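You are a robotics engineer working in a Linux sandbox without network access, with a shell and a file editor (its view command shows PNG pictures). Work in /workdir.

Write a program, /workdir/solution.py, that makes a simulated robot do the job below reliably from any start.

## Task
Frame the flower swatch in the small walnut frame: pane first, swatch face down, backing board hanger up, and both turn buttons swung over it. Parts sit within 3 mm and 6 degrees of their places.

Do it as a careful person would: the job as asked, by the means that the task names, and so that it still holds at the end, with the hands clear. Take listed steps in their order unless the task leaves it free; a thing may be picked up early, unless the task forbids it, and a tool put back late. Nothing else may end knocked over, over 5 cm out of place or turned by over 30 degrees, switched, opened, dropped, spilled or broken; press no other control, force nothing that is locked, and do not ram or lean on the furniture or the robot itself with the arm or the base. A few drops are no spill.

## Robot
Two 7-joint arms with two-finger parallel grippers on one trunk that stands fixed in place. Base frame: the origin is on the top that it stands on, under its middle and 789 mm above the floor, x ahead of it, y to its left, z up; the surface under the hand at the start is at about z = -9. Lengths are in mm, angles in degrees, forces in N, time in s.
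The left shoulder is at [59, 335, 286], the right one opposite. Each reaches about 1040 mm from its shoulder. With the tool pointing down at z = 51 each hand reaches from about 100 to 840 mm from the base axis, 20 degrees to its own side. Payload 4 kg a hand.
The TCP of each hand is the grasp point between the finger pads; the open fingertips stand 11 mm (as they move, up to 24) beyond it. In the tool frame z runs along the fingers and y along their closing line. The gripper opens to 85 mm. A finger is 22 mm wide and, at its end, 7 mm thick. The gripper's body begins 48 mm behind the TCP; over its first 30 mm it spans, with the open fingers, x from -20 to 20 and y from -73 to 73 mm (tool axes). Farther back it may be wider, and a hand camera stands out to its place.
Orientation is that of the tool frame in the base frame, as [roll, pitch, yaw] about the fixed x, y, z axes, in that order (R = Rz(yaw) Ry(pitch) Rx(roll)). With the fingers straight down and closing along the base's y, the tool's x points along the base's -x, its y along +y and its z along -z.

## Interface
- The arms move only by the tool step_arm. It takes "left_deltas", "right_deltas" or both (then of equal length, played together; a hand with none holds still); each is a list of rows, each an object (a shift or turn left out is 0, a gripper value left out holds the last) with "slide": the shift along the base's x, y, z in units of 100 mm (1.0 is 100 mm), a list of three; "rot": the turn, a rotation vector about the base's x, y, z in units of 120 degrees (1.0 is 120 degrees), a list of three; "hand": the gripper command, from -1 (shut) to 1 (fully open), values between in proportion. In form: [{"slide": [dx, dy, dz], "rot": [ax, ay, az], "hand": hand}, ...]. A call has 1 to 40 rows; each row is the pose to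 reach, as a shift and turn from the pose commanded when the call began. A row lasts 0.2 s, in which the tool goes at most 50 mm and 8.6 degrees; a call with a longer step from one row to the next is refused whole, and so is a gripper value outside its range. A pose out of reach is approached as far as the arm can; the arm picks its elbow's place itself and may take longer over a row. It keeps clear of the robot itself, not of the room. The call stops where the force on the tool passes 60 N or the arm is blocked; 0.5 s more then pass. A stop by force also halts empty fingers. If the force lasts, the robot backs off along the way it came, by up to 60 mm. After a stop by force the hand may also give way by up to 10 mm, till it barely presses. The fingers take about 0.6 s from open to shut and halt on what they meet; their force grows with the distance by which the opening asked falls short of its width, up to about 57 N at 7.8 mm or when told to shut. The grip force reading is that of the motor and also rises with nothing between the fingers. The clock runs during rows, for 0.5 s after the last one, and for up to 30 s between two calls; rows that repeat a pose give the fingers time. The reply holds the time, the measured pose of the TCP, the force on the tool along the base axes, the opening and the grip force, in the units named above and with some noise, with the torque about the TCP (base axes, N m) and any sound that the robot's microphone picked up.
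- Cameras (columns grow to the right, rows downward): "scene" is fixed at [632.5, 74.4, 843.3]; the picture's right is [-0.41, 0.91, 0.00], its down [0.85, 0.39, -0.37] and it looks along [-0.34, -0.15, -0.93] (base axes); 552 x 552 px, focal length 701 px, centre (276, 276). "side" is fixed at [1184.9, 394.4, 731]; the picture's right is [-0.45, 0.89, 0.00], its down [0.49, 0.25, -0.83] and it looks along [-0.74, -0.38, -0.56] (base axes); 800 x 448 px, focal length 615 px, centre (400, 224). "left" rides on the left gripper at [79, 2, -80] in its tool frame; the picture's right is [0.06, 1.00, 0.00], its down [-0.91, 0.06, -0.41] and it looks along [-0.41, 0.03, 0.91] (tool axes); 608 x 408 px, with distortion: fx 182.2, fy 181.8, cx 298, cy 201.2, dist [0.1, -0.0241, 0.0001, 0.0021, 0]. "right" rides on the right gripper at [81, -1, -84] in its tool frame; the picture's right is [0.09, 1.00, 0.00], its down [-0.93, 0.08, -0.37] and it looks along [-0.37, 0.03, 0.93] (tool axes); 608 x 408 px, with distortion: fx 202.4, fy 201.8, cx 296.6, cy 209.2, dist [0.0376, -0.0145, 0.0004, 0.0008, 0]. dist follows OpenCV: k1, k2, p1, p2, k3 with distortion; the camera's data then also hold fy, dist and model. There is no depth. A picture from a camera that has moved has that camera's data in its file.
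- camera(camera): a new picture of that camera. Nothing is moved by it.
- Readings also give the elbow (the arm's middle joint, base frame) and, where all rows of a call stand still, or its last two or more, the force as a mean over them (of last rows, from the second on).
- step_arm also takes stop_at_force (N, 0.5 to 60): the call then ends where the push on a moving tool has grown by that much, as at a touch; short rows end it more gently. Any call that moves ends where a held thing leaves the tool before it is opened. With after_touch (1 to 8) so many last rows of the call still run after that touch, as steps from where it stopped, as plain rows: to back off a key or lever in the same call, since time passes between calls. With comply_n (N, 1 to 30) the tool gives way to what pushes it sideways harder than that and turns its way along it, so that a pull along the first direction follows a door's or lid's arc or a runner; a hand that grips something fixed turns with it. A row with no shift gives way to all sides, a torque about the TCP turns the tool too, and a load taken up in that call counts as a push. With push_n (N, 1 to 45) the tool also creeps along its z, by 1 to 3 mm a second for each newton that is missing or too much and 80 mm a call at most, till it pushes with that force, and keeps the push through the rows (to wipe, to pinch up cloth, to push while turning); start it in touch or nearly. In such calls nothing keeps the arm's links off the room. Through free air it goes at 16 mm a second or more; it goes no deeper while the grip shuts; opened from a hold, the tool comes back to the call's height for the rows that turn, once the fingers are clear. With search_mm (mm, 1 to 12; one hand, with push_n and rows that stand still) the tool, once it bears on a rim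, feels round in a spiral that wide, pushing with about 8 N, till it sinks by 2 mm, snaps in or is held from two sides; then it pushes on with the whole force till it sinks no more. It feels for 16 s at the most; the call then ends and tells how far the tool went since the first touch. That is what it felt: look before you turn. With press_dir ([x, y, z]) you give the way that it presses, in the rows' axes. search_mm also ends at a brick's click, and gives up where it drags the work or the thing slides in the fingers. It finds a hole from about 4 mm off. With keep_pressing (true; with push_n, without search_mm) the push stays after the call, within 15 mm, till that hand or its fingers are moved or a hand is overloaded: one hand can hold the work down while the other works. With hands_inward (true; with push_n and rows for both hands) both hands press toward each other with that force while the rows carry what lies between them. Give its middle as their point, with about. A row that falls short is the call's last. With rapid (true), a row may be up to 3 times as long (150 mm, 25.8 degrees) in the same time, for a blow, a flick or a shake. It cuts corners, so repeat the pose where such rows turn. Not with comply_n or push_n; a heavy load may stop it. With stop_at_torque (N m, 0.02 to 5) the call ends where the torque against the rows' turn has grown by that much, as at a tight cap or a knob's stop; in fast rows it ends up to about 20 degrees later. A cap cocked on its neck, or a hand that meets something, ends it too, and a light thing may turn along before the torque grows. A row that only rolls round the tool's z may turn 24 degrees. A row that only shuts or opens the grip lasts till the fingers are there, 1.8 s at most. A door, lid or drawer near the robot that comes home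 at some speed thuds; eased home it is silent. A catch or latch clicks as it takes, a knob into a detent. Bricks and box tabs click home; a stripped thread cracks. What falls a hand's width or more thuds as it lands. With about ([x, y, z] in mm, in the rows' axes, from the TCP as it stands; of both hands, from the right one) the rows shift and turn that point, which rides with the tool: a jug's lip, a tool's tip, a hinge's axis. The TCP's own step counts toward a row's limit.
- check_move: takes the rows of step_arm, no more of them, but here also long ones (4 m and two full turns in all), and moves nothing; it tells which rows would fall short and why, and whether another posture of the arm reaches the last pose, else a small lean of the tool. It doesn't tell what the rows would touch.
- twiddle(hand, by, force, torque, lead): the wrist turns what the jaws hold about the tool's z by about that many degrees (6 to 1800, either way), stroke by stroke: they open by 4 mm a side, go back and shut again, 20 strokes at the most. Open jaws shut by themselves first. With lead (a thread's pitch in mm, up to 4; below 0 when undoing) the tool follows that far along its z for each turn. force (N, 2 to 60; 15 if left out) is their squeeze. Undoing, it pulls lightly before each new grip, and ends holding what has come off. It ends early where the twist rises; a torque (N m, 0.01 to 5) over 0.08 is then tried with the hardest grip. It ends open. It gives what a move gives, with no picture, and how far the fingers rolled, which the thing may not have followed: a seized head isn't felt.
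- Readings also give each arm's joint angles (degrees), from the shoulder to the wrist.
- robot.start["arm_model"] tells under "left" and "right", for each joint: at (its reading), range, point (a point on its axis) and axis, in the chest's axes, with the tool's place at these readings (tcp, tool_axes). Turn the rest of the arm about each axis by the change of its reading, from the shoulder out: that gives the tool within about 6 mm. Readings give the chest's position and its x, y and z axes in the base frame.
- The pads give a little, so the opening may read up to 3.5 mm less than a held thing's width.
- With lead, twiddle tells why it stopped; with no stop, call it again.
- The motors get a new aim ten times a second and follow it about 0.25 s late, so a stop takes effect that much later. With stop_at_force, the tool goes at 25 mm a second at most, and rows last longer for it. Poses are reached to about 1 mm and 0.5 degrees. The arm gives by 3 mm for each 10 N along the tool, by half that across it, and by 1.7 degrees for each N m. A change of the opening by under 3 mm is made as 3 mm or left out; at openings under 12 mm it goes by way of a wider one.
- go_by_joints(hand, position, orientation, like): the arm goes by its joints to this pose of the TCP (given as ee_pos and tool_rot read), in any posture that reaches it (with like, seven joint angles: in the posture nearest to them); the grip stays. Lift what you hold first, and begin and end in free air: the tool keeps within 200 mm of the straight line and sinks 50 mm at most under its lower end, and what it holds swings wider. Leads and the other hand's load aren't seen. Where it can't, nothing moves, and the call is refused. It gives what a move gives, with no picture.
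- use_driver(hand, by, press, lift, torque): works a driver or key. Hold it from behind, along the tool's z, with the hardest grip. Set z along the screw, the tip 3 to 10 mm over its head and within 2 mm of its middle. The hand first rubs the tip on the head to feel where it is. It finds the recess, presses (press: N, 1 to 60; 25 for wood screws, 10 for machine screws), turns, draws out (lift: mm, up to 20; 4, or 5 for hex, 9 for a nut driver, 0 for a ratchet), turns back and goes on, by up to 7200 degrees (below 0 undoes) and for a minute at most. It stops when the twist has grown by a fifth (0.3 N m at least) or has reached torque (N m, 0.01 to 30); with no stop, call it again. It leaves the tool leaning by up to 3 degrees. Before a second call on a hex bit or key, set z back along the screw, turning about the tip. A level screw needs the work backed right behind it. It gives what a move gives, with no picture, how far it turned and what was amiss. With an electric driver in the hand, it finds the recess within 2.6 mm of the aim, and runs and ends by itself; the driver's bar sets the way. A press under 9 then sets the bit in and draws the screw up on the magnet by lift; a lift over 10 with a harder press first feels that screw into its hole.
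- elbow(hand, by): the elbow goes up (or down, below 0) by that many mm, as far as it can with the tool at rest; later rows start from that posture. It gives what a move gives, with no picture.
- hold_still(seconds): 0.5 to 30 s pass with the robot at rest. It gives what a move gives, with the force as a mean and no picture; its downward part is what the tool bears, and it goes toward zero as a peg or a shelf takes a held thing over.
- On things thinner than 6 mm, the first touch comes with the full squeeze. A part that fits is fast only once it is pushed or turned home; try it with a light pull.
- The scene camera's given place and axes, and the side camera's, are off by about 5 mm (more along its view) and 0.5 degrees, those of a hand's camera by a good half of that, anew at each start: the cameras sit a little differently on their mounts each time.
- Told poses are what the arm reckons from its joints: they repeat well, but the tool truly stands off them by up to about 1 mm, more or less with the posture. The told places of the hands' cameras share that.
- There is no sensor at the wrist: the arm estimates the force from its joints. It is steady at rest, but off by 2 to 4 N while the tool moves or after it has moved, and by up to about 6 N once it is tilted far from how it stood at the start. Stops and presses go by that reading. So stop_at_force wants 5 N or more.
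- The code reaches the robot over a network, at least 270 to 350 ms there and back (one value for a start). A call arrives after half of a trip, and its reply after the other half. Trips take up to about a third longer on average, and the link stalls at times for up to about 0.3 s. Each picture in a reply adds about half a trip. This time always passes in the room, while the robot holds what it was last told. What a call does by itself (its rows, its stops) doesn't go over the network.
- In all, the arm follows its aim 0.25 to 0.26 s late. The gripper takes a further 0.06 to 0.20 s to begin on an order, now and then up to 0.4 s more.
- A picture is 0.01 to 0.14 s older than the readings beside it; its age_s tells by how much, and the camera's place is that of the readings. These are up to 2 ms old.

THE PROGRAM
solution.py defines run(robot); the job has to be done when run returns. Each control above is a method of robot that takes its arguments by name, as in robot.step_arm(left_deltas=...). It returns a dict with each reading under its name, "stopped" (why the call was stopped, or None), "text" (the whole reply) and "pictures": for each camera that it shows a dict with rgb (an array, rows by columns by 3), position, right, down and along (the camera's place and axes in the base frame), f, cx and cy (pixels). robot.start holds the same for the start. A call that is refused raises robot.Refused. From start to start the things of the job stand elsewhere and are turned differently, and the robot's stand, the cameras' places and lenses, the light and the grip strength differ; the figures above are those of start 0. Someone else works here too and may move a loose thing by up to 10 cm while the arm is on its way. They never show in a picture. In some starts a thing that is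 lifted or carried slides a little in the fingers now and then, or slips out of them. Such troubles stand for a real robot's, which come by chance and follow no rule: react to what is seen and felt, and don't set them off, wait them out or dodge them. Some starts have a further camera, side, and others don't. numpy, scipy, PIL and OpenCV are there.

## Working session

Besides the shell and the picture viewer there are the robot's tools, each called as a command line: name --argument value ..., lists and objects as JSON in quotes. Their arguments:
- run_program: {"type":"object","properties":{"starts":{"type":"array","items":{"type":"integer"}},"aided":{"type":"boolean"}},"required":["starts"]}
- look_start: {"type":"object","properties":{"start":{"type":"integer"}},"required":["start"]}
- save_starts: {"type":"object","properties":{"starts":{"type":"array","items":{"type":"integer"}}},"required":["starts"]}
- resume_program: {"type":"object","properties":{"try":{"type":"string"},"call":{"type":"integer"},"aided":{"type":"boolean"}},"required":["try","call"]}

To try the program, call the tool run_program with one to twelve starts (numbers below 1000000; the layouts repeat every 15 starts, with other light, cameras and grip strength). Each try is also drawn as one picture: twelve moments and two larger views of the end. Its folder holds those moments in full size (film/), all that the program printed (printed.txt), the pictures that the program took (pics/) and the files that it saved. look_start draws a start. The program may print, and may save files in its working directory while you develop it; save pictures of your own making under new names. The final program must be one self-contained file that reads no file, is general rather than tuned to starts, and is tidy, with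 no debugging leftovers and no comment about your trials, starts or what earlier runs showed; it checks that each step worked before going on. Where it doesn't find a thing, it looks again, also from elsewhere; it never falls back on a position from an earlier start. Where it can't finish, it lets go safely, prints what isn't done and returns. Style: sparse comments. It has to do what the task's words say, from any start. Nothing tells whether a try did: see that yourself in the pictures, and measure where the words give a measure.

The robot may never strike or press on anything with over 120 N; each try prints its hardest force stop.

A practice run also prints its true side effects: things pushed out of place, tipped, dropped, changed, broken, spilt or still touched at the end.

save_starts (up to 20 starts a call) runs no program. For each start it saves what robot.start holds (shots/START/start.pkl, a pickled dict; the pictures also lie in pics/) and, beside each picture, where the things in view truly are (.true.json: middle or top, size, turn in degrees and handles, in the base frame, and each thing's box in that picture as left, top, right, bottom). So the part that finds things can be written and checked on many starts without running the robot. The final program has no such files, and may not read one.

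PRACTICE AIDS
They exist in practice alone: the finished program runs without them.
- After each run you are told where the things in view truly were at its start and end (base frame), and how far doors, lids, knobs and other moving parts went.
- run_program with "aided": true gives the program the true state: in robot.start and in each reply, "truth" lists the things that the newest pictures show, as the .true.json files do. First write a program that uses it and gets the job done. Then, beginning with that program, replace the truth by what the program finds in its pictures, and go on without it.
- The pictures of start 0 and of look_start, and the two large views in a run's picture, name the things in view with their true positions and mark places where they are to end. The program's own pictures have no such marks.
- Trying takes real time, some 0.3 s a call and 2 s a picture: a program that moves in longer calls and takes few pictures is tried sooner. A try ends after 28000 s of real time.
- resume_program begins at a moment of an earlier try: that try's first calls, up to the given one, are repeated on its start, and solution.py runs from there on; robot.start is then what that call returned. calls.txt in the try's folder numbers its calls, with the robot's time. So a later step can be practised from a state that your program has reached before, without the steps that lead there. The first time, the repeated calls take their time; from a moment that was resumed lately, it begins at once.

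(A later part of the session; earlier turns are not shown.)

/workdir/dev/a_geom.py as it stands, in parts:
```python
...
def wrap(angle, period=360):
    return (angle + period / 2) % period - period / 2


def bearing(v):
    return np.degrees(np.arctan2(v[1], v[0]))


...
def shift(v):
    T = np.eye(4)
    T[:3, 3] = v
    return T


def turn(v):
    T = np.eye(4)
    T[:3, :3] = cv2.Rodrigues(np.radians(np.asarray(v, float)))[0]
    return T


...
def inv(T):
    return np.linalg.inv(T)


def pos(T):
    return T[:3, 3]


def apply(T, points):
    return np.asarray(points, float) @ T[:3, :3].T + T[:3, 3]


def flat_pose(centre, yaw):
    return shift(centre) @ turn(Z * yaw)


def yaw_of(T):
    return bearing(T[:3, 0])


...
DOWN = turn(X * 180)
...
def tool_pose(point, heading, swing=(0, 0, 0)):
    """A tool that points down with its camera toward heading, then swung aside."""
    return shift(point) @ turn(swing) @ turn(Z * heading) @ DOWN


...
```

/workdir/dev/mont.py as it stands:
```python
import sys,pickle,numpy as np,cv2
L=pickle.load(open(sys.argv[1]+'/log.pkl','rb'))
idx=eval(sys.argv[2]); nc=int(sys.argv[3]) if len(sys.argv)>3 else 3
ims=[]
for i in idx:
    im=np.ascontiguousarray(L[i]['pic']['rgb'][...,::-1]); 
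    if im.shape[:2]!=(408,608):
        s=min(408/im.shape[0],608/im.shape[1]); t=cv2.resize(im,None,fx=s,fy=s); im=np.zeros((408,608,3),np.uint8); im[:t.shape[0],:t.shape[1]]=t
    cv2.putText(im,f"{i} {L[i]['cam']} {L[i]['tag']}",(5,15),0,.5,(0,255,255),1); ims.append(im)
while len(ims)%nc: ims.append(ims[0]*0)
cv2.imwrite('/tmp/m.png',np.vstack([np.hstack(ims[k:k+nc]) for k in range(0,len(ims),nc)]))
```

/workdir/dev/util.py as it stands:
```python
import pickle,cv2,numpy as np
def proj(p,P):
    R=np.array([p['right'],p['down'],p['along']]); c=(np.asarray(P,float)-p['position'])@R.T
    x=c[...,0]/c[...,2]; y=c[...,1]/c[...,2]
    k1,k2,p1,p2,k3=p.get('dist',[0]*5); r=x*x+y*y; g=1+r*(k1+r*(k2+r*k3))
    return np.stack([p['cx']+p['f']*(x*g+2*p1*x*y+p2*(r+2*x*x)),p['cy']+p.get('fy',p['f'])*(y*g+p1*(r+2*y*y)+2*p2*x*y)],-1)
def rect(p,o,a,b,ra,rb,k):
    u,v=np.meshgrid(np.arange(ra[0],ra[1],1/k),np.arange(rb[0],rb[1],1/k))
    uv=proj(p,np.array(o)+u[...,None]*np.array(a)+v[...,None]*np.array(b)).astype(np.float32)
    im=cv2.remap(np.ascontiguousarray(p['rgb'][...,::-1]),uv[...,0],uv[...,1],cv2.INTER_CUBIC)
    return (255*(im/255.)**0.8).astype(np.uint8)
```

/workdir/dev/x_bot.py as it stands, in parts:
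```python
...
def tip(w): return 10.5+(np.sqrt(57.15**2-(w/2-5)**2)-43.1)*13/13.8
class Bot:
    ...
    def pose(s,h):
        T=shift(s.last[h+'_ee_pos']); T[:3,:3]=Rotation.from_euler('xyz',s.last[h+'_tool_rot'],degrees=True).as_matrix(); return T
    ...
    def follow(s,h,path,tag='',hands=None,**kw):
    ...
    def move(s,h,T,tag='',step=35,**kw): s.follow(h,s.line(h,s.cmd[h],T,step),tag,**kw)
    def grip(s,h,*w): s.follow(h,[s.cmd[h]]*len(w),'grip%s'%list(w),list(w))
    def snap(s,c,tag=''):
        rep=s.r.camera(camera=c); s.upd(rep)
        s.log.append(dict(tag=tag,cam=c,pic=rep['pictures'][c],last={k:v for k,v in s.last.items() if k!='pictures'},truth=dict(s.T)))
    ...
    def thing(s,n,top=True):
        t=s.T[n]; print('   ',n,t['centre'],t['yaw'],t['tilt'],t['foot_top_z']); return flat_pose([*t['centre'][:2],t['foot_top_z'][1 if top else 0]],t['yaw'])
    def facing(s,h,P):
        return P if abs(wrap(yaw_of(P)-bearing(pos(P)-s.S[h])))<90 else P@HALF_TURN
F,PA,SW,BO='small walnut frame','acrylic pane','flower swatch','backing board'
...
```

```bash
cd /workdir; for s in 31 61; do echo == $s; grep -v -E "^(hover|grip.85|grip.64| right|over)" runs/004_start$s/printed.txt | head -52 | sed -E 's/ t [0-9.]+ \[[^]]*\]//' | cut -c1-170; done; python3 dev/mont.py runs/004_start31 '[0,1,2,3,8,9]' 3
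```

```text
== 31
park left [400. 330. 300.] err [-0.2  0.5  0.5] 0.1 F [1.0, 3.5, -0.6] open 85.2 0.1 []
x right [ 450. -150.  200.] err [ 0.4 -0.2 -0.2] 0.2 F [-0.4, -0.1, 1.0] open 85.2 0.0 []
    acrylic pane [553.0, -7.0, 11.0] -25.0 0 [10.0, 12.0]
    acrylic pane [553.0, -7.0, 11.0] -25.0 0 [10.0, 12.0]
down right [553.   -7.   23.6] err [0.1 0.1 3.7] 0.2 F [-2.1, 0.3, 5.7] open 64.5 2.5 []
grip[60.0, 56.0, 51.0, 51.0] right [553.   -7.   23.6] err [2.3 1.  8.4] 0.5 F [-1.9, 0.1, 11.6] open 50.5 9.3 []
    acrylic pane [555.0, -8.0, 12.0] -25.0 2 [10.0, 14.0]
    ribbed rest [505.0, -72.0, 2.0] 56.0 0 [-6.0, 10.0]
lift right [553.   -7.   53.6] err [-0.4 -0.2 -0.1] 0.1 F [-0.8, 1.3, -0.1] open 52.4 0.0 ['stopped in row 3 (right hand): the held thing left the tool; the commanded pos
    acrylic pane [553.0, -10.0, 11.0] -25.0 0 [10.0, 12.0]
    acrylic pane [554.0, -9.0, 11.0] -25.0 0 [10.0, 12.0]
    acrylic pane [554.0, -9.0, 11.0] -25.0 0 [10.0, 12.0]
down right [554.   -9.   25.6] err [ 0.6 -0.2  2. ] 0.4 F [0.0, -0.1, 2.6] open 64.5 0.1 []
grip[60.0, 56.0, 46.0, 46.0] right [554.   -9.   25.6] err [1.8 0.5 7.2] 0.3 F [-1.4, -0.2, 10.5] open 45.9 2.4 []
    acrylic pane [553.0, -11.0, 11.0] -25.0 0 [10.0, 12.0]
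    ribbed rest [508.0, -68.0, 2.0] 56.0 0 [-6.0, 10.0]
lift right [554.   -9.   55.6] err [-0.5 -0.2  0.1] 0.1 F [-2.2, 0.4, -0.2] open 45.6 0.1 []
    acrylic pane [552.0, -12.0, 11.0] -25.0 0 [10.0, 12.0]
    acrylic pane [554.0, -11.0, 11.0] -25.0 0 [10.0, 12.0]
    acrylic pane [554.0, -11.0, 11.0] -25.0 0 [10.0, 12.0]
down right [554.  -11.   27.6] err [0.  0.  0.1] 0.2 F [-0.6, 0.4, 2.3] open 64.5 0.1 []
grip[60.0, 56.0, 52.0, 52.0] right [554.  -11.   27.6] err [0.6 0.1 4. ] 0.4 F [-0.8, 0.8, 7.2] open 52.4 1.2 []
    acrylic pane [552.0, -15.0, 11.0] -25.0 0 [10.0, 12.0]
    ribbed rest [511.0, -64.0, 2.0] 56.0 0 [-6.0, 10.0]
lift right [554.  -11.   57.6] err [-0.2 -0.4  0.2] 0.2 F [0.4, 0.6, -0.6] open 52.4 0.1 []
    acrylic pane [552.0, -16.0, 11.0] -25.0 0 [10.0, 12.0]
    acrylic pane [552.0, -16.0, 11.0] -25.0 0 [10.0, 12.0]
    acrylic pane [552.0, -16.0, 11.0] -25.0 0 [10.0, 12.0]
down right [552.  -16.   25.6] err [0.  0.1 2. ] 0.1 F [-1.1, 0.2, 3.6] open 64.5 1.3 []
grip[60.0, 56.0, 52.0, 52.0] right [552.  -16.   25.6] err [ 1.5 -0.1  5.9] 0.5 F [-1.7, -0.8, 10.2] open 52.1 2.5 []
    acrylic pane [554.0, -16.0, 11.0] -25.0 0 [10.0, 12.0]
    ribbed rest [515.0, -59.0, 2.0] 55.0 0 [-6.0, 10.0]
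lift right [552.  -16.   55.6] err [-0.1 -0.3 -0.3] 0.3 F [-1.8, 0.5, -0.7] open 51.5 0.1 []
    acrylic pane [552.0, -17.0, 11.0] -25.0 0 [10.0, 12.0]
    small walnut frame [399.0, -21.0, 1.0] -127.0 0 [-5.0, 8.0]
    acrylic pane [552.0, -17.0, 11.0] -25.0 0 [10.0, 12.0]
    small walnut frame [399.0, -21.0, 1.0] -127.0 0 [-5.0, 8.0]
    acrylic pane [552.0, -17.0, 11.0] -25.0 0 [10.0, 12.0]
    small walnut frame [399.0, -21.0, 1.0] -127.0 0 [-5.0, 8.0]
set right [399.  -21.   27.9] err [-0.4 -0.2  0.6] 0.1 F [-1.5, 0.1, 1.3] open 52.1 0.7 []
    acrylic pane [552.0, -17.0, 11.0] -25.0 0 [10.0, 12.0]
grip[62.0] right [399.  -21.   27.9] err [-0.4 -0.2 -0.2] 0.1 F [-1.9, 0.5, -1.0] open 62.0 0.0 []
    acrylic pane [552.0, -17.0, 11.0] -25.0 0 [10.0, 12.0]
    small walnut frame [399.0, -21.0, 1.0] -127.0 0 [-5.0, 8.0]
    flower swatch [465.0, -131.0, 12.0] 146.0 0 [10.0, 13.0]
    ribbed rest [515.0, -59.0, 2.0] 55.0 0 [-5.0, 10.0]
pre right [ 484.5 -102.    86.1] err [-0.2  0.2 -0.3] 0.2 F [-1.8, 0.4, -1.5] open 84.9 0.2 []
grip[26] right [ 484.5 -102.    86.1] err [-0.3  0.1 -0.3] 0.2 F [-1.8, 0.6, -1.6] open 26.4 0.0 []
pre right [ 484.5 -102.    36.1] err [ 0.3 -0.7 -0.2] 0.2 F [0.7, -0.3, -1.0] open 26.4 0.0 []
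touch right [ 484.5 -102.    24.1] err [ 0.2 -0.4  6.3] 0.2 F [-1.1, 0.2, -0.3] open 26.4 0.2 ["stopped in row 7 (right hand): the force on the tool changed by as much as
d1 4.732627604503975
under right [ 479.8 -109.    31.4] err [-0.3  0.2 -0.8] 0.2 F [-0.9, 2.1, -0.1] open 26.4 0.1 []
== 61
park left [400. 330. 300.] err [-0.8  0.4 -0.1] 0.4 F [0.2, -0.9, 0.3] open 85.2 0.0 []
x right [ 450. -150.  200.] err [-0.1 -0.4 -0.3] 0.3 F [-1.9, -0.1, -2.4] open 85.2 0.0 []
    acrylic pane [553.0, -7.0, 11.0] -25.0 0 [10.0, 12.0]
    acrylic pane [553.0, -7.0, 11.0] -25.0 0 [10.0, 12.0]
down right [553.   -7.   23.6] err [0.  0.2 3.8] 0.1 F [-1.2, 0.7, 4.6] open 64.3 2.1 []
grip[60.0, 56.0, 51.0, 51.0] right [553.   -7.   23.6] err [ 1.2 -0.7  8.6] 0.1 F [-1.6, -1.8, 11.9] open 50.4 3.8 []
    acrylic pane [554.0, -8.0, 11.0] -25.0 0 [10.0, 12.0]
    ribbed rest [502.0, -76.0, 2.0] 56.0 0 [-6.0, 10.0]
lift right [553.   -7.   53.6] err [-0.1  0.1 -0.2] 0.1 F [-1.5, -0.8, -1.1] open 49.7 0.1 []
    acrylic pane [553.0, -8.0, 11.0] -25.0 0 [10.0, 12.0]
    acrylic pane [554.0, -7.0, 11.0] -25.0 0 [10.0, 12.0]
    acrylic pane [554.0, -7.0, 11.0] -25.0 0 [10.0, 12.0]
down right [554.   -7.   25.6] err [-0.1 -0.2  1.9] 0.1 F [-0.8, -0.8, 3.1] open 64.3 1.2 []
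grip[60.0, 56.0, 46.0, 46.0] right [554.   -7.   25.6] err [ 1.6 -0.2  6.6] 0.4 F [-2.0, -4.0, 9.1] open 46.3 2.4 []
    acrylic pane [553.0, -11.0, 11.0] -25.0 0 [10.0, 12.0]
    ribbed rest [502.0, -76.0, 2.0] 56.0 0 [-6.0, 10.0]
lift right [554.   -7.   55.6] err [ 0.2  0.2 -0.2] 0.2 F [-3.0, -0.8, -1.8] open 46.1 0.1 []
    acrylic pane [552.0, -11.0, 11.0] -25.0 0 [10.0, 12.0]
    acrylic pane [552.0, -11.0, 11.0] -25.0 0 [10.0, 12.0]
    acrylic pane [552.0, -11.0, 11.0] -25.0 0 [10.0, 12.0]
down right [552.  -11.   27.6] err [-0.1  0.4  0.1] 0.0 F [0.1, -0.5, 0.2] open 64.1 0.1 []
grip[60.0, 56.0, 52.0, 52.0] right [552.  -11.   27.6] err [0.9 0.4 4. ] 0.4 F [-0.6, -1.6, 5.6] open 52.8 1.8 []
    acrylic pane [553.0, -12.0, 11.0] -25.0 0 [10.0, 12.0]
    ribbed rest [502.0, -76.0, 2.0] 56.0 0 [-6.0, 10.0]
lift right [552.  -11.   57.6] err [ 0.2  0.  -0.2] 0.2 F [-2.0, -1.5, -2.9] open 52.3 0.1 []
    acrylic pane [552.0, -12.0, 11.0] -25.0 0 [10.0, 12.0]
    acrylic pane [552.0, -12.0, 11.0] -25.0 0 [10.0, 12.0]
    acrylic pane [552.0, -12.0, 11.0] -25.0 0 [10.0, 12.0]
down right [552.  -12.   25.6] err [0.4 0.  1.8] 0.2 F [-2.3, -1.9, 1.6] open 64.3 1.3 []
grip[60.0, 56.0, 52.0, 52.0] right [552.  -12.   25.6] err [ 2.  -0.2  5.8] 0.4 F [-2.9, -1.6, 9.6] open 52.3 3.0 []
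    acrylic pane [552.0, -13.0, 11.0] -25.0 0 [10.0, 12.0]
    ribbed rest [502.0, -75.0, 2.0] 56.0 0 [-6.0, 10.0]
lift right [552.  -12.   55.6] err [ 0.1 -0.1 -0.2] 0.2 F [-0.4, -0.2, -0.5] open 52.1 0.0 []
    acrylic pane [551.0, -13.0, 11.0] -25.0 0 [10.0, 12.0]
    small walnut frame [399.0, -21.0, 1.0] -127.0 0 [-5.0, 8.0]
    acrylic pane [551.0, -13.0, 11.0] -25.0 0 [10.0, 12.0]
    small walnut frame [399.0, -21.0, 1.0] -127.0 0 [-5.0, 8.0]
    acrylic pane [551.0, -13.0, 11.0] -25.0 0 [10.0, 12.0]
    small walnut frame [399.0, -21.0, 1.0] -127.0 0 [-5.0, 8.0]
set right [399.  -21.   27.9] err [-0.1 -0.2  0.9] 0.1 F [-2.8, 0.1, 1.9] open 52.1 0.8 []
    acrylic pane [551.0, -13.0, 11.0] -25.0 0 [10.0, 12.0]
grip[62.0] right [399.  -21.   27.9] err [ 0.  -0.3 -0.5] 0.1 F [0.0, 0.0, -0.2] open 61.9 0.1 []
    acrylic pane [551.0, -13.0, 11.0] -25.0 0 [10.0, 12.0]
    small walnut frame [399.0, -21.0, 1.0] -127.0 0 [-5.0, 8.0]
    flower swatch [456.0, -144.0, 12.0] 146.0 0 [10.0, 13.0]
    ribbed rest [502.0, -75.0, 2.0] 56.0 0 [-5.0, 10.0]
pre right [ 475.5 -115.    86.1] err [-0.7  0.  -0. ] 0.1 F [-1.2, 0.2, -1.4] open 84.7 0.2 []
grip[26] right [ 475.5 -115.    86.1] err [-0.5  0.1  0.3] 0.2 F [-2.1, -0.2, -1.6] open 26.4 0.1 []
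pre right [ 475.5 -115.    36.1] err [ 0.2 -0.3  0.2] 0.2 F [-2.8, 0.8, 0.2] open 26.4 0.1 []
touch right [ 475.5 -115.    24.1] err [1.1 1.1 4.4] 0.6 F [-3.3, 2.0, 2.0] open 26.4 0.1 ["stopped in row 8 (right hand): the force on the tool changed by as much as was
d1 6.632627604503973
under right [ 469.9 -123.4   29.5] err [0.1 0.2 1. ] 0.4 F [0.1, 2.3, 1.1] open 26.4 0.0 []
```

View /tmp/m.png

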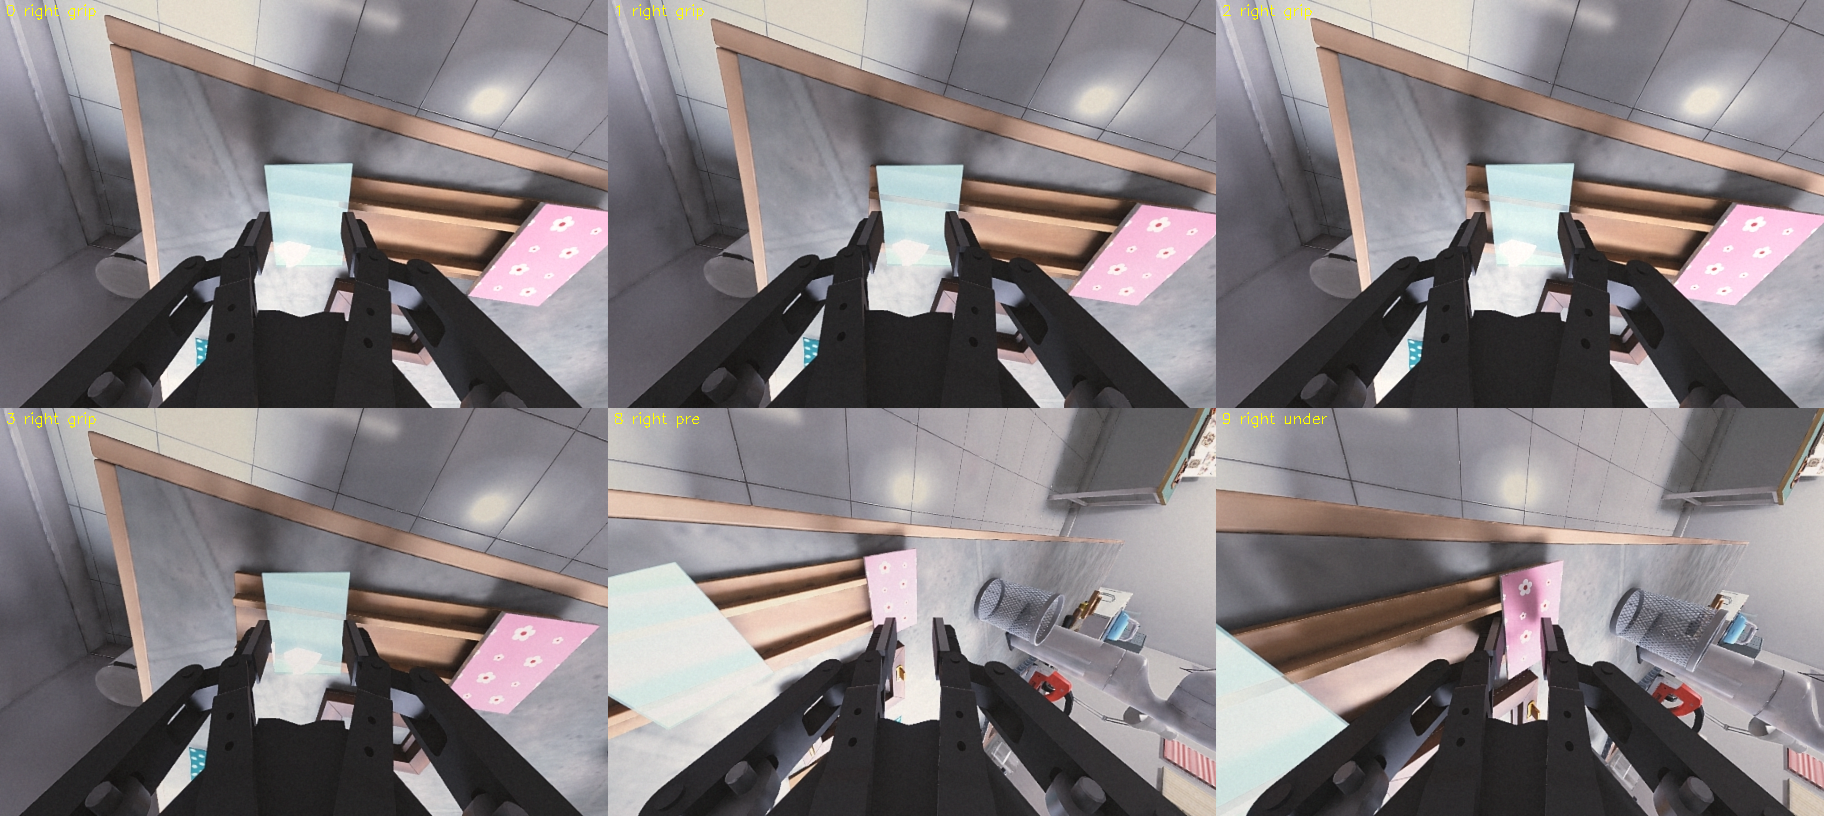

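```bash
cd /workdir; for s in 31 46 61; do echo == $s; grep -A9 "^touch" runs/004_start$s/printed.txt | sed -E 's/ t [0-9.]+ \[[^]]*\]//' | cut -c1-150; done; python3 - <<'E'
import pickle,cv2,numpy as np,sys
sys.path.insert(0,'dev')
from util import *
R=[]
for s in (31,46,61):
    L=pickle.load(open(f'runs/004_start{s}/log.pkl','rb'))
    r=[]
    for i in (9,11,12):
        x,y=proj(L[i]['pic'],L[i]['last']['right_ee_pos']).astype(int)
        im=L[i]['pic']['rgb'][y-90:y+30,x-60:x+60,::-1]
        r.append(cv2.resize((255*(im/255.)**0.8).astype(np.uint8),None,fx=4,fy=4,interpolation=cv2.INTER_CUBIC))
    R.append(np.hstack(r))
cv2.imwrite('/tmp/z.png',np.vstack(R))
E
```

```text
== 31
touch right [ 484.5 -102.    24.1] err [ 0.2 -0.4  6.3] 0.2 F [-1.1, 0.2, -0.3] open 26.4 0.2 ["stopped in row 7 (right hand): the force on the tool c
d1 4.732627604503975
 right [ 484.5 -102.    31.4] err [ 0.2 -0.3 -1. ] 0.2 F [-0.9, 0.3, -0.6] open 26.4 0.1 []
under right [ 479.8 -109.    31.4] err [-0.3  0.2 -0.8] 0.2 F [-0.9, 2.1, -0.1] open 26.4 0.1 []
    flower swatch [464.0, -131.0, 11.0] 146.0 0 [10.0, 13.0]
scoop right [ 477.4 -112.6   52.5] err [-0.2  0.  -0.8] 0.2 F [-1.2, 0.5, -1.0] open 26.4 0.1 []
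    flower swatch [460.0, -138.0, 12.0] 146.0 0 [10.0, 13.0]
scoop right [ 475.  -116.2   64.3] err [ 0.2  0.3 -0.2] 0.3 F [-0.1, 1.8, 0.1] open 0.0 64.0 []
    flower swatch [460.0, -138.0, 12.0] 146.0 0 [10.0, 13.0]
lift right [ 475.  -116.2  109.3] err [-0.1  0.7 -0.4] 0.3 F [-0.3, 1.7, -1.1] open 0.0 64.4 []
== 46
touch right [ 486.5 -101.    24.1] err [-0.1  0.2  6. ] 0.3 F [0.2, 1.3, 2.9] open 25.6 0.0 ["stopped in row 7 (right hand): the force on the tool cha
d1 5.032627604503972
 right [ 486.5 -101.    31.1] err [-0.   0.2 -1. ] 0.2 F [0.8, 0.8, 1.9] open 25.6 0.1 []
under right [ 481.7 -108.3   31.1] err [-0.2  0.3 -0.9] 0.2 F [2.2, 2.8, 1.7] open 25.6 0.0 []
    flower swatch [467.0, -131.0, 11.0] 146.0 0 [10.0, 13.0]
scoop right [ 479.3 -111.8   52.2] err [-0.5 -0.2 -0.3] 0.2 F [2.2, 2.1, 0.0] open 25.6 0.1 []
    flower swatch [464.0, -136.0, 19.0] 146.0 23 [7.0, 31.0]
scoop right [ 476.9 -115.4   64. ] err [ 0.2  0.4 -0.2] 0.2 F [1.6, 1.7, -1.1] open 0.0 40.9 []
    flower swatch [457.0, -146.0, 12.0] 146.0 0 [10.0, 13.0]
lift right [ 476.9 -115.4  109. ] err [ 0.  -0.1 -0.5] 0.2 F [0.8, 2.4, -0.3] open 0.0 40.8 []
== 61
touch right [ 475.5 -115.    24.1] err [1.1 1.1 4.4] 0.6 F [-3.3, 2.0, 2.0] open 26.4 0.1 ["stopped in row 8 (right hand): the force on the tool chang
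d1 6.632627604503973
 right [ 475.5 -115.    29.5] err [-0.5 -0.7  0.6] 0.5 F [-1.9, -1.4, 1.9] open 26.4 0.1 []
under right [ 469.9 -123.4   29.5] err [0.1 0.2 1. ] 0.4 F [0.1, 2.3, 1.1] open 26.4 0.0 []
    flower swatch [455.0, -146.0, 11.0] 146.0 0 [10.0, 13.0]
scoop right [ 467.5 -126.9   50.6] err [-1.1 -0.9 -1.1] 0.6 F [-2.4, -0.3, -1.3] open 26.4 0.0 []
    flower swatch [449.0, -153.0, 12.0] 146.0 0 [10.0, 13.0]
scoop right [ 465.1 -130.5   62.4] err [-1.1 -0.5 -1.6] 0.6 F [-1.8, 0.6, -3.7] open 0.0 40.1 []
    flower swatch [449.0, -153.0, 12.0] 146.0 0 [10.0, 13.0]
lift right [ 465.1 -130.5  107.4] err [-0.7 -1.3 -0.9] 0.6 F [-3.4, -1.2, -1.4] open 0.0 40.7 []
```

View /tmp/z.png

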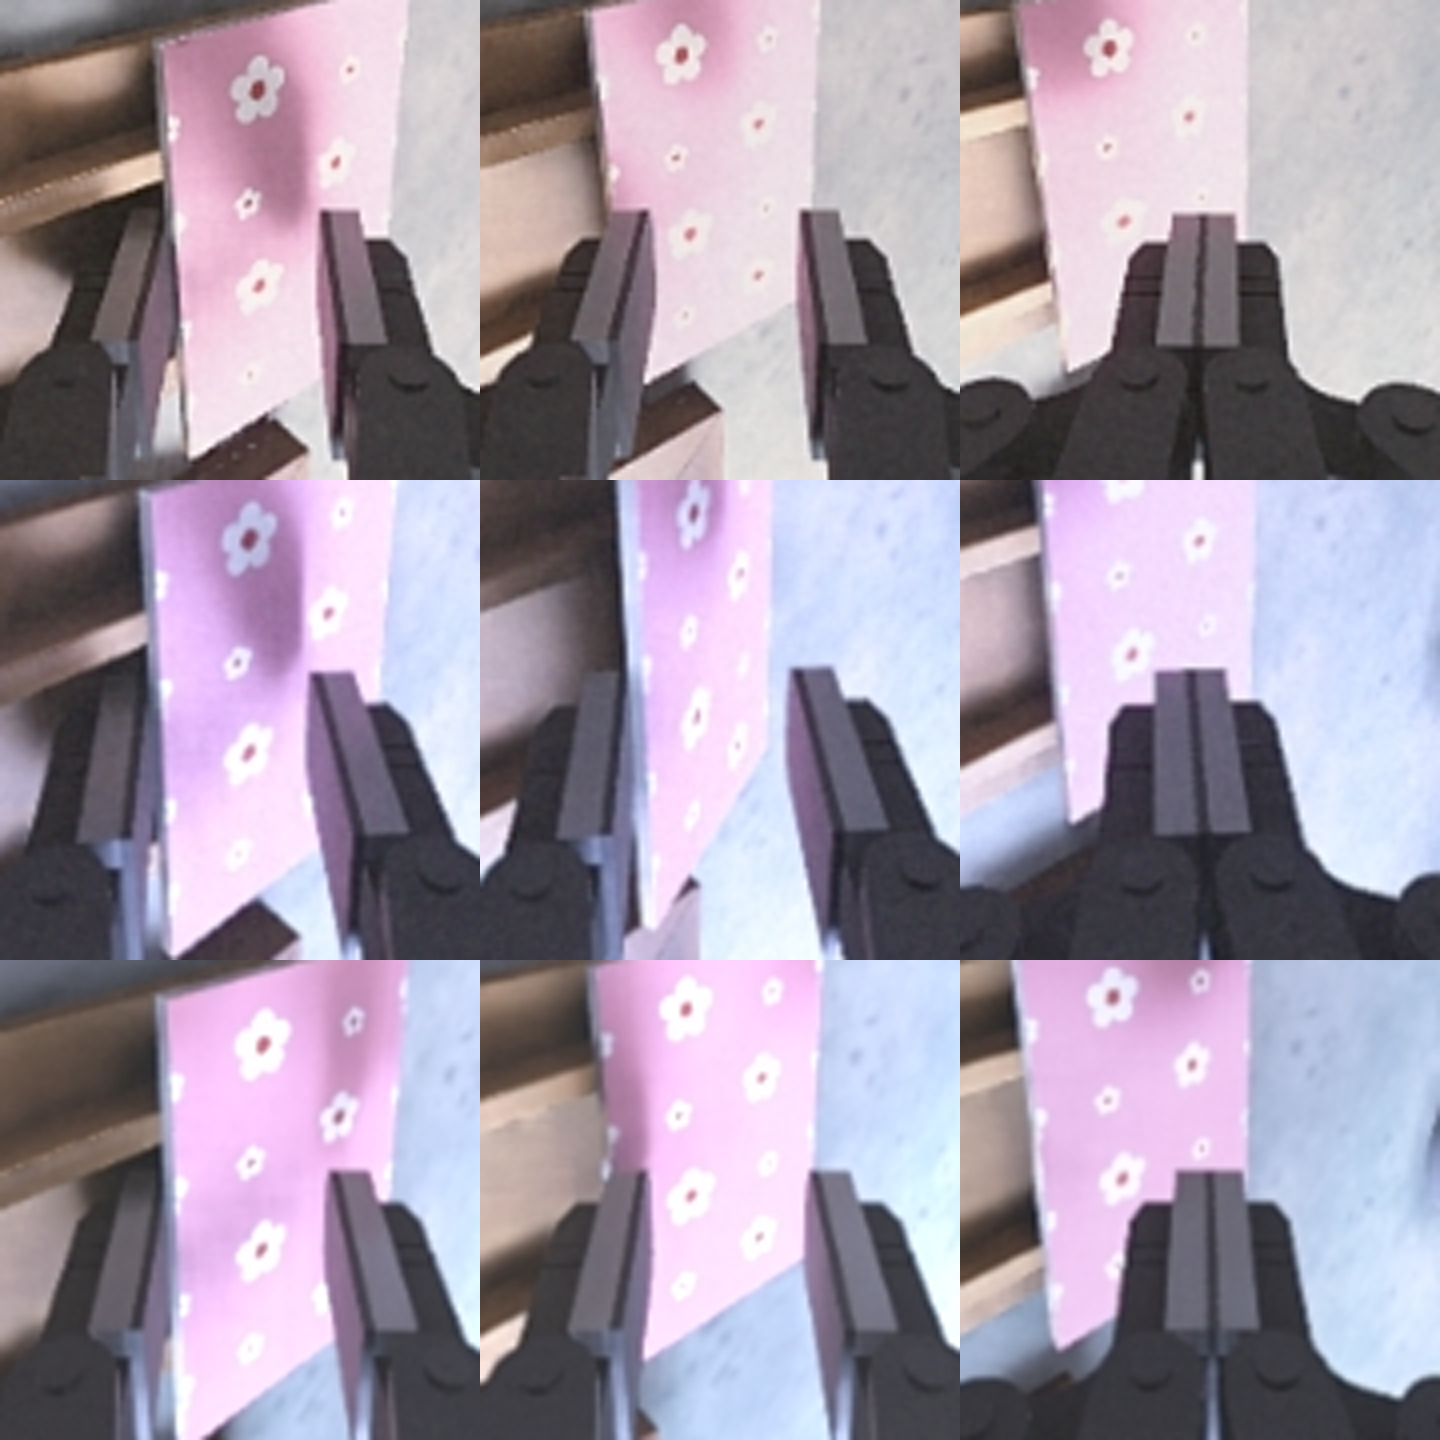

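```bash
cd /workdir; cat > dev/x_mech.py <<'E'
def pinch_pose(point,d,alpha,w,side):
    a=np.radians(alpha); z=d*np.cos(a)-Z*np.sin(a); n=d*np.sin(a)+Z*np.cos(a)
    T=shift(point+n*w/2-z*tip(w)); T[:3,:3]=np.c_[np.cross(n*side,z),n*side,z]; return T
def job(b):
    b.move('left',tool_pose([400,330,300],-140),'park')
    h='right'
    b.move(h,tool_pose([450,-150,200],90),'x')
    w=b.T[PA]['size'][1]
    b.grip(h,w+14)
    for depth,sq in((5,3),(3,3),(2,3),(1,3),(3,8)):
        print('#### pane',depth,sq)
        for k in range(2):
            P=b.facing(h,b.thing(PA,False)); R=b.thing('ribbed rest')
            c=pos(P)-R[:3,1]*((pos(P)-pos(R))@R[:3,1])
            G=b.facing(h,flat_pose(c+Z*(tip(w)-depth),yaw_of(R)+90))@DOWN
            b.move(h,shift(Z*(25-15*k))@G,'hover')
        b.move(h,G,'down',step=4); b.grip(h,w+6,w+2,w-sq,w-sq); b.thing(PA)
        b.move(h,shift(Z*20)@G,'lift',step=15); b.thing(PA)
        if sq!=8: b.move(h,G,step=6); b.grip(h,w+10)
    tz=b.T[F]['foot_top_z'][0]
    G=tool_pose([290,-90,tz+tip(w)+.5],40); b.move(h,shift(Z*40)@b.cmd[h]); b.move(h,shift(Z*70)@G); b.move(h,G,step=10); b.grip(h,w+10); b.move(h,shift(Z*20)@G)
    for press,lean,sq in((0.3,0,2),(0.3,0,6),(3,0,3),(1,25,3)):
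        print('#### table',press,lean,sq)
        P=b.facing(h,b.thing(PA,False))
        g=lambda ww,up: P@shift(Z*(up+10*np.sin(np.radians(lean))))@DOWN@turn(Y*lean)@shift(-Z*tip(ww))
        b.move(h,g(w+10,8),'hover'); b.move(h,g(w+10,-press),'down',step=3)
        ws=[w+6,w+2,w-sq,w-sq]; b.follow(h,[g(max(x,w),-press) for x in ws],'close',ws); b.thing(PA)
        b.move(h,g(w,20),'lift',step=10); b.thing(PA); b.move(h,g(w,1),step=6); b.grip(h,w+10); b.move(h,g(w,20))
    b.move(h,tool_pose([350,-90,150],0))
    b.grip(h,14)
    for al,w0,sched in ((40,14,[(0,14),(4,9),(10,0),(18,0),(26,0),(33,0),(38,0)]),(35,14,[(0,14),(4,9),(10,0),(18,0),(26,0),(33,0)]),(30,14,[(0,14),(4,9),(10,0),(18,0),(28,0)]),(35,14,[(4,14),(10,14),(16,0),(18,0),(18,0),(18,0),(26,0),(33,0)]),(45,14,[(0,14),(4,9),(10,0),(18,0),(26,0),(33,0),(43,0)])):
        print('#### scoop',al,sched)
        S=b.thing(SW,False); R=b.thing('ribbed rest'); d=S[:3,1]*np.sign(S[:3,1]@(pos(S)-pos(R)))
        edge=pos(S)-d*w/2
        side=1
        if abs(wrap(yaw_of(pinch_pose(edge,d,al,w0,1))-bearing(edge-d*200-b.S[h])))>90: side=-1
        pp=lambda p,ww=w0: pinch_pose(p,d,al,ww,side)
        b.move(h,pp(edge-d*3+Z*30),'pre'); b.move(h,pp(edge-d*3+Z*5),'pre',step=15)
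        b.move(h,pp(edge-d*3-Z*12),'touch',step=1.5,stop_at_force=5)
        d1=pos(pp(edge))[2]-pos(b.pose(h))[2]-1; print('d1',d1,b.last[h+'_moment'])
        b.move(h,pp(edge-d*3-Z*d1)); p=edge+d*(d1/np.tan(np.radians(al))+3)-Z*d1
        b.move(h,pp(p),'under',step=2); b.snap(h,'under'); b.thing(SW)
        path=[];hands=[]
        for th,ww in sched:
            t=np.radians(th); path.append(pp(p+d*w*(1-np.cos(t))+Z*w*np.sin(t),max(ww,2.5))); hands.append(ww)
        b.follow(h,path,'scoop',hands); b.thing(SW)
        b.move(h,shift(Z*15-d*10)@path[-1],'lift',step=15); b.snap(h,'lift'); S2=b.thing(SW)
        c=apply(inv(b.pose(h)),b.T[SW]['centre']); print('in hand',np.round(c,1),'overlap',round(tip(2.5)-c[2]+w/2,1))
        b.move(h,shift(-d*10-Z*12)@path[-1],step=6); b.grip(h,14); b.move(h,pp(p-d*14+Z*3),step=5); b.move(h,pp(p-d*30+Z*3),step=5); b.move(h,pp(p-d*30+Z*30),step=15)
E
cat dev/a_geom.py dev/x_bot.py dev/x_mech.py > solution.py; echo "    print('.'*2400)" >> solution.py
```

```text
(no output)
```

run_program --starts '[31,61]' --aided true

```text
start 31: the program crashed; ended at 110 s after 65 calls; force stops 1, the hardest at 60 N; side effects: the hand isn't clear of sf pane; picture: runs/005_start31/film.png
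truly, at the start (base frame, mm): small walnut frame middle [399.0, -21.0, 1.0], turned -127.0 degrees; acrylic pane middle [553.0, -7.0, 11.0], turned -25.0 degrees; flower swatch middle [456.0, -144.0, 12.0], turned 146.0 degrees; backing board middle [346.0, 70.0, 2.0], turned 46.0 degrees; left turn button middle [423.0, 28.0, 13.0], turned to 0.0 degrees (shut 90.0, open 0.0); pen pot middle [285.0, -262.0, 44.0], turned -125.0 degrees; small canvas middle [259.0, 178.0, 3.0], turned 52.0 degrees; teal dotted cotton middle [259.0, 179.0, -5.0], its own corners [[283.0, -14.0, -5.0], [449.0, 199.0, -5.0], [237.0, 368.0, -5.0], [70.0, 155.0, -5.0]], 100% lying open; right turn button middle [375.0, -70.0, 13.0], turned to 0.0 degrees (shut 90.0, open 0.0); ribbed rest middle [502.0, -76.0, 2.0], turned 56.0 degrees
truly, at the end (base frame, mm): small walnut frame middle [399.0, -21.0, 1.0], turned -127.0 degrees; acrylic pane middle [291.0, -89.0, -4.0], turned 42.0 degrees; flower swatch middle [456.0, -144.0, 12.0], turned 146.0 degrees; backing board middle [346.0, 70.0, 2.0], turned 46.0 degrees; right turn button middle [375.0, -70.0, 13.0], turned to 0.0 degrees (shut 90.0, open 0.0); pen pot middle [285.0, -262.0, 44.0], turned -125.0 degrees; left turn button middle [423.0, 28.0, 13.0], turned to 0.0 degrees (shut 90.0, open 0.0); ribbed rest middle [502.0, -76.0, 2.0], turned 56.0 degrees; small canvas middle [259.0, 178.0, 3.0], turned 52.0 degrees; teal dotted cotton middle [259.0, 179.0, -5.0], its own corners [[283.0, -14.0, -5.0], [449.0, 199.0, -5.0], [237.0, 368.0, -5.0], [70.0, 155.0, -5.0]], 100% lying open; sponge middle [130.0, 443.0, 11.0]
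truly, parts that move: left turn button turns from 90 (shut) to 0 (open) degrees: 0 at the start, 0 to 0 on the way, 0 at the end; right turn button turns from 90 (shut) to 0 (open) degrees: 0 at the start, 0 to 0 on the way, 0 at the end
 pane [292.0, -88.0, -4.0] 42.0 0 [-5.0, -3.0]
lift right [292.  -89.   34.6] err [-0.3 -0.3 -1.3] 0.3 F [-0.1, -0.2, -0.1] open 50.5 0.1 t 101.3 [ 30  35 -22 127  34  23 -38] ['stops so far: 1, the hardest at 60 N', 'stopped in row 4 (right hand): the held thing left the tool; the commanded pose is now the measured one']
    acrylic pane [291.0, -89.0, -4.0] 42.0 0 [-5.0, -3.0]
 right [292.  -89.   15.6] err [-0.2 -0.3  1.3] 0.1 F [-1.9, -0.9, 4.9] open 50.5 0.7 t 102.9 [ 32  38 -19 127  36  20 -39] ['stops so far: 1, the hardest at 60 N']
grip[64.0] right [292.  -89.   15.6] err [-0.4 -0.4  1.4] 0.1 F [-1.5, -0.6, -0.2] open 64.5 0.1 t 104.8 [ 32  38 -19 127  36  20 -39] ['stops so far: 1, the hardest at 60 N']
 right [292.  -89.   34.6] err [-0.3 -0.3  0.2] 0.2 F [-1.0, -0.6, -0.8] open 64.5 0.1 t 106.0 [ 29  35 -22 127  33  23 -37] ['stops so far: 1, the hardest at 60 N']
#### table 1 25 3
    acrylic pane [291.0, -89.0, -4.0] 42.0 0 [-5.0, -3.0]
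hover right [285.6 -93.9  22.9] err [2.4 2.6 4.3] 8.7 F [-0.4, 0.9, 1.1] open 64.5 0.0 t 108.7 [ 57  33  12 145  22 -15 -27] ['right hand out of reach, approached as far as the arm can: row 4 (row 4: joint 4 at its end (1 is at the shoulder); short by 5.0 mm and 8.0 degrees)', 'stops so far: 1, the hardest at 60 N']
down right [285.6 -93.9  13.9] err [ 2.6  2.2 13.1] 8.7 F [-0.5, 0.8, 0.9] open 64.5 0.1 t 109.9 [ 55  33  11 145  18 -14 -23] ['right hand out of reach, approached as far as the arm can: row 2 (row 2: joint 4 at its end (1 is at the shoulder); short by 5.0 mm and 3.0 degrees)', 'stops so far: 1, the hardest at 60 N']
Traceback (most recent call last):
  File "solution.py", line 142, in run
    try: job(b)
         ~~~^^^
  File "solution.py", line 170, in job
    ws=[w+6,w+2,w-sq,w-sq]; b.follow(h,[g(max(x,w),-press) for x in ws],'close',ws); b.thing(PA)
                            ~~~~~~~~^^^^^^^^^^^^^^^^^^^^^^^^^^^^^^^^^^^^^^^^^^^^^^^
  File "solution.py", line 123, in follow
    rep=s.r.step_arm(**{h+'_deltas':rows},**kw); s.upd(rep)
Refused: row 1 steps farther than a row can; nothing moved

start 61: the program ran to its end; ended at 234 s after 141 calls; force stops 0; side effects: none; picture: runs/005_start61/film.png
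truly, at the start (base frame, mm): small walnut frame middle [399.0, -21.0, 1.0], turned -127.0 degrees; acrylic pane middle [553.0, -7.0, 11.0], turned -25.0 degrees; flower swatch middle [456.0, -144.0, 12.0], turned 146.0 degrees; backing board middle [346.0, 70.0, 2.0], turned 46.0 degrees; right turn button middle [375.0, -70.0, 13.0], turned to 0.0 degrees (shut 90.0, open 0.0); left turn button middle [423.0, 28.0, 13.0], turned to 0.0 degrees (shut 90.0, open 0.0); pen pot middle [285.0, -263.0, 44.0], turned -125.0 degrees; ribbed rest middle [502.0, -76.0, 2.0], turned 56.0 degrees; small canvas middle [259.0, 178.0, 3.0], turned 52.0 degrees; teal dotted cotton middle [259.0, 179.0, -5.0], its own corners [[283.0, -14.0, -5.0], [449.0, 199.0, -5.0], [237.0, 368.0, -5.0], [70.0, 155.0, -5.0]], 100% lying open
truly, at the end (base frame, mm): small walnut frame middle [399.0, -21.0, 1.0], turned -127.0 degrees; acrylic pane middle [292.0, -89.0, -4.0], turned 40.0 degrees; flower swatch middle [426.0, -189.0, 4.0], turned 146.0 degrees; backing board middle [346.0, 70.0, 2.0], turned 46.0 degrees; ribbed rest middle [502.0, -76.0, 2.0], turned 56.0 degrees; right turn button middle [375.0, -70.0, 13.0], turned to 0.0 degrees (shut 90.0, open 0.0); left turn button middle [423.0, 28.0, 13.0], turned to 0.0 degrees (shut 90.0, open 0.0); pen pot middle [285.0, -263.0, 44.0], turned -125.0 degrees; small canvas middle [259.0, 178.0, 3.0], turned 52.0 degrees; teal dotted cotton middle [259.0, 179.0, -5.0], its own corners [[283.0, -14.0, -5.0], [449.0, 199.0, -5.0], [237.0, 368.0, -5.0], [70.0, 155.0, -5.0]], 100% lying open; sponge middle [130.0, 443.0, 11.0]
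truly, parts that move: right turn button turns from 90 (shut) to 0 (open) degrees: 0 at the start, 0 to 0 on the way, 0 at the end; left turn button turns from 90 (shut) to 0 (open) degrees: 0 at the start, 0 to 0 on the way, 0 at the end
4  0.1 -0.5] 0.4 F [-1.9, 1.3, -1.2] open 13.9 0.1 t 233.7 [  32   69  -11   53 -158 -102  102] []
.............................................................................................................................................................................................................................................................................................................................................................................................................................................................................................................................................................................................................................................................................................................................................................................................................................................................................................................................................................................................................................................................................................................................................................................................................................................................................................................................................................................................................................................................................................................................................................................................................................................................................................................................................................................................................................................................................................................................................................................................................................................................................................................................................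...................................................................................................................................................................................................................................................................................................................................................
```

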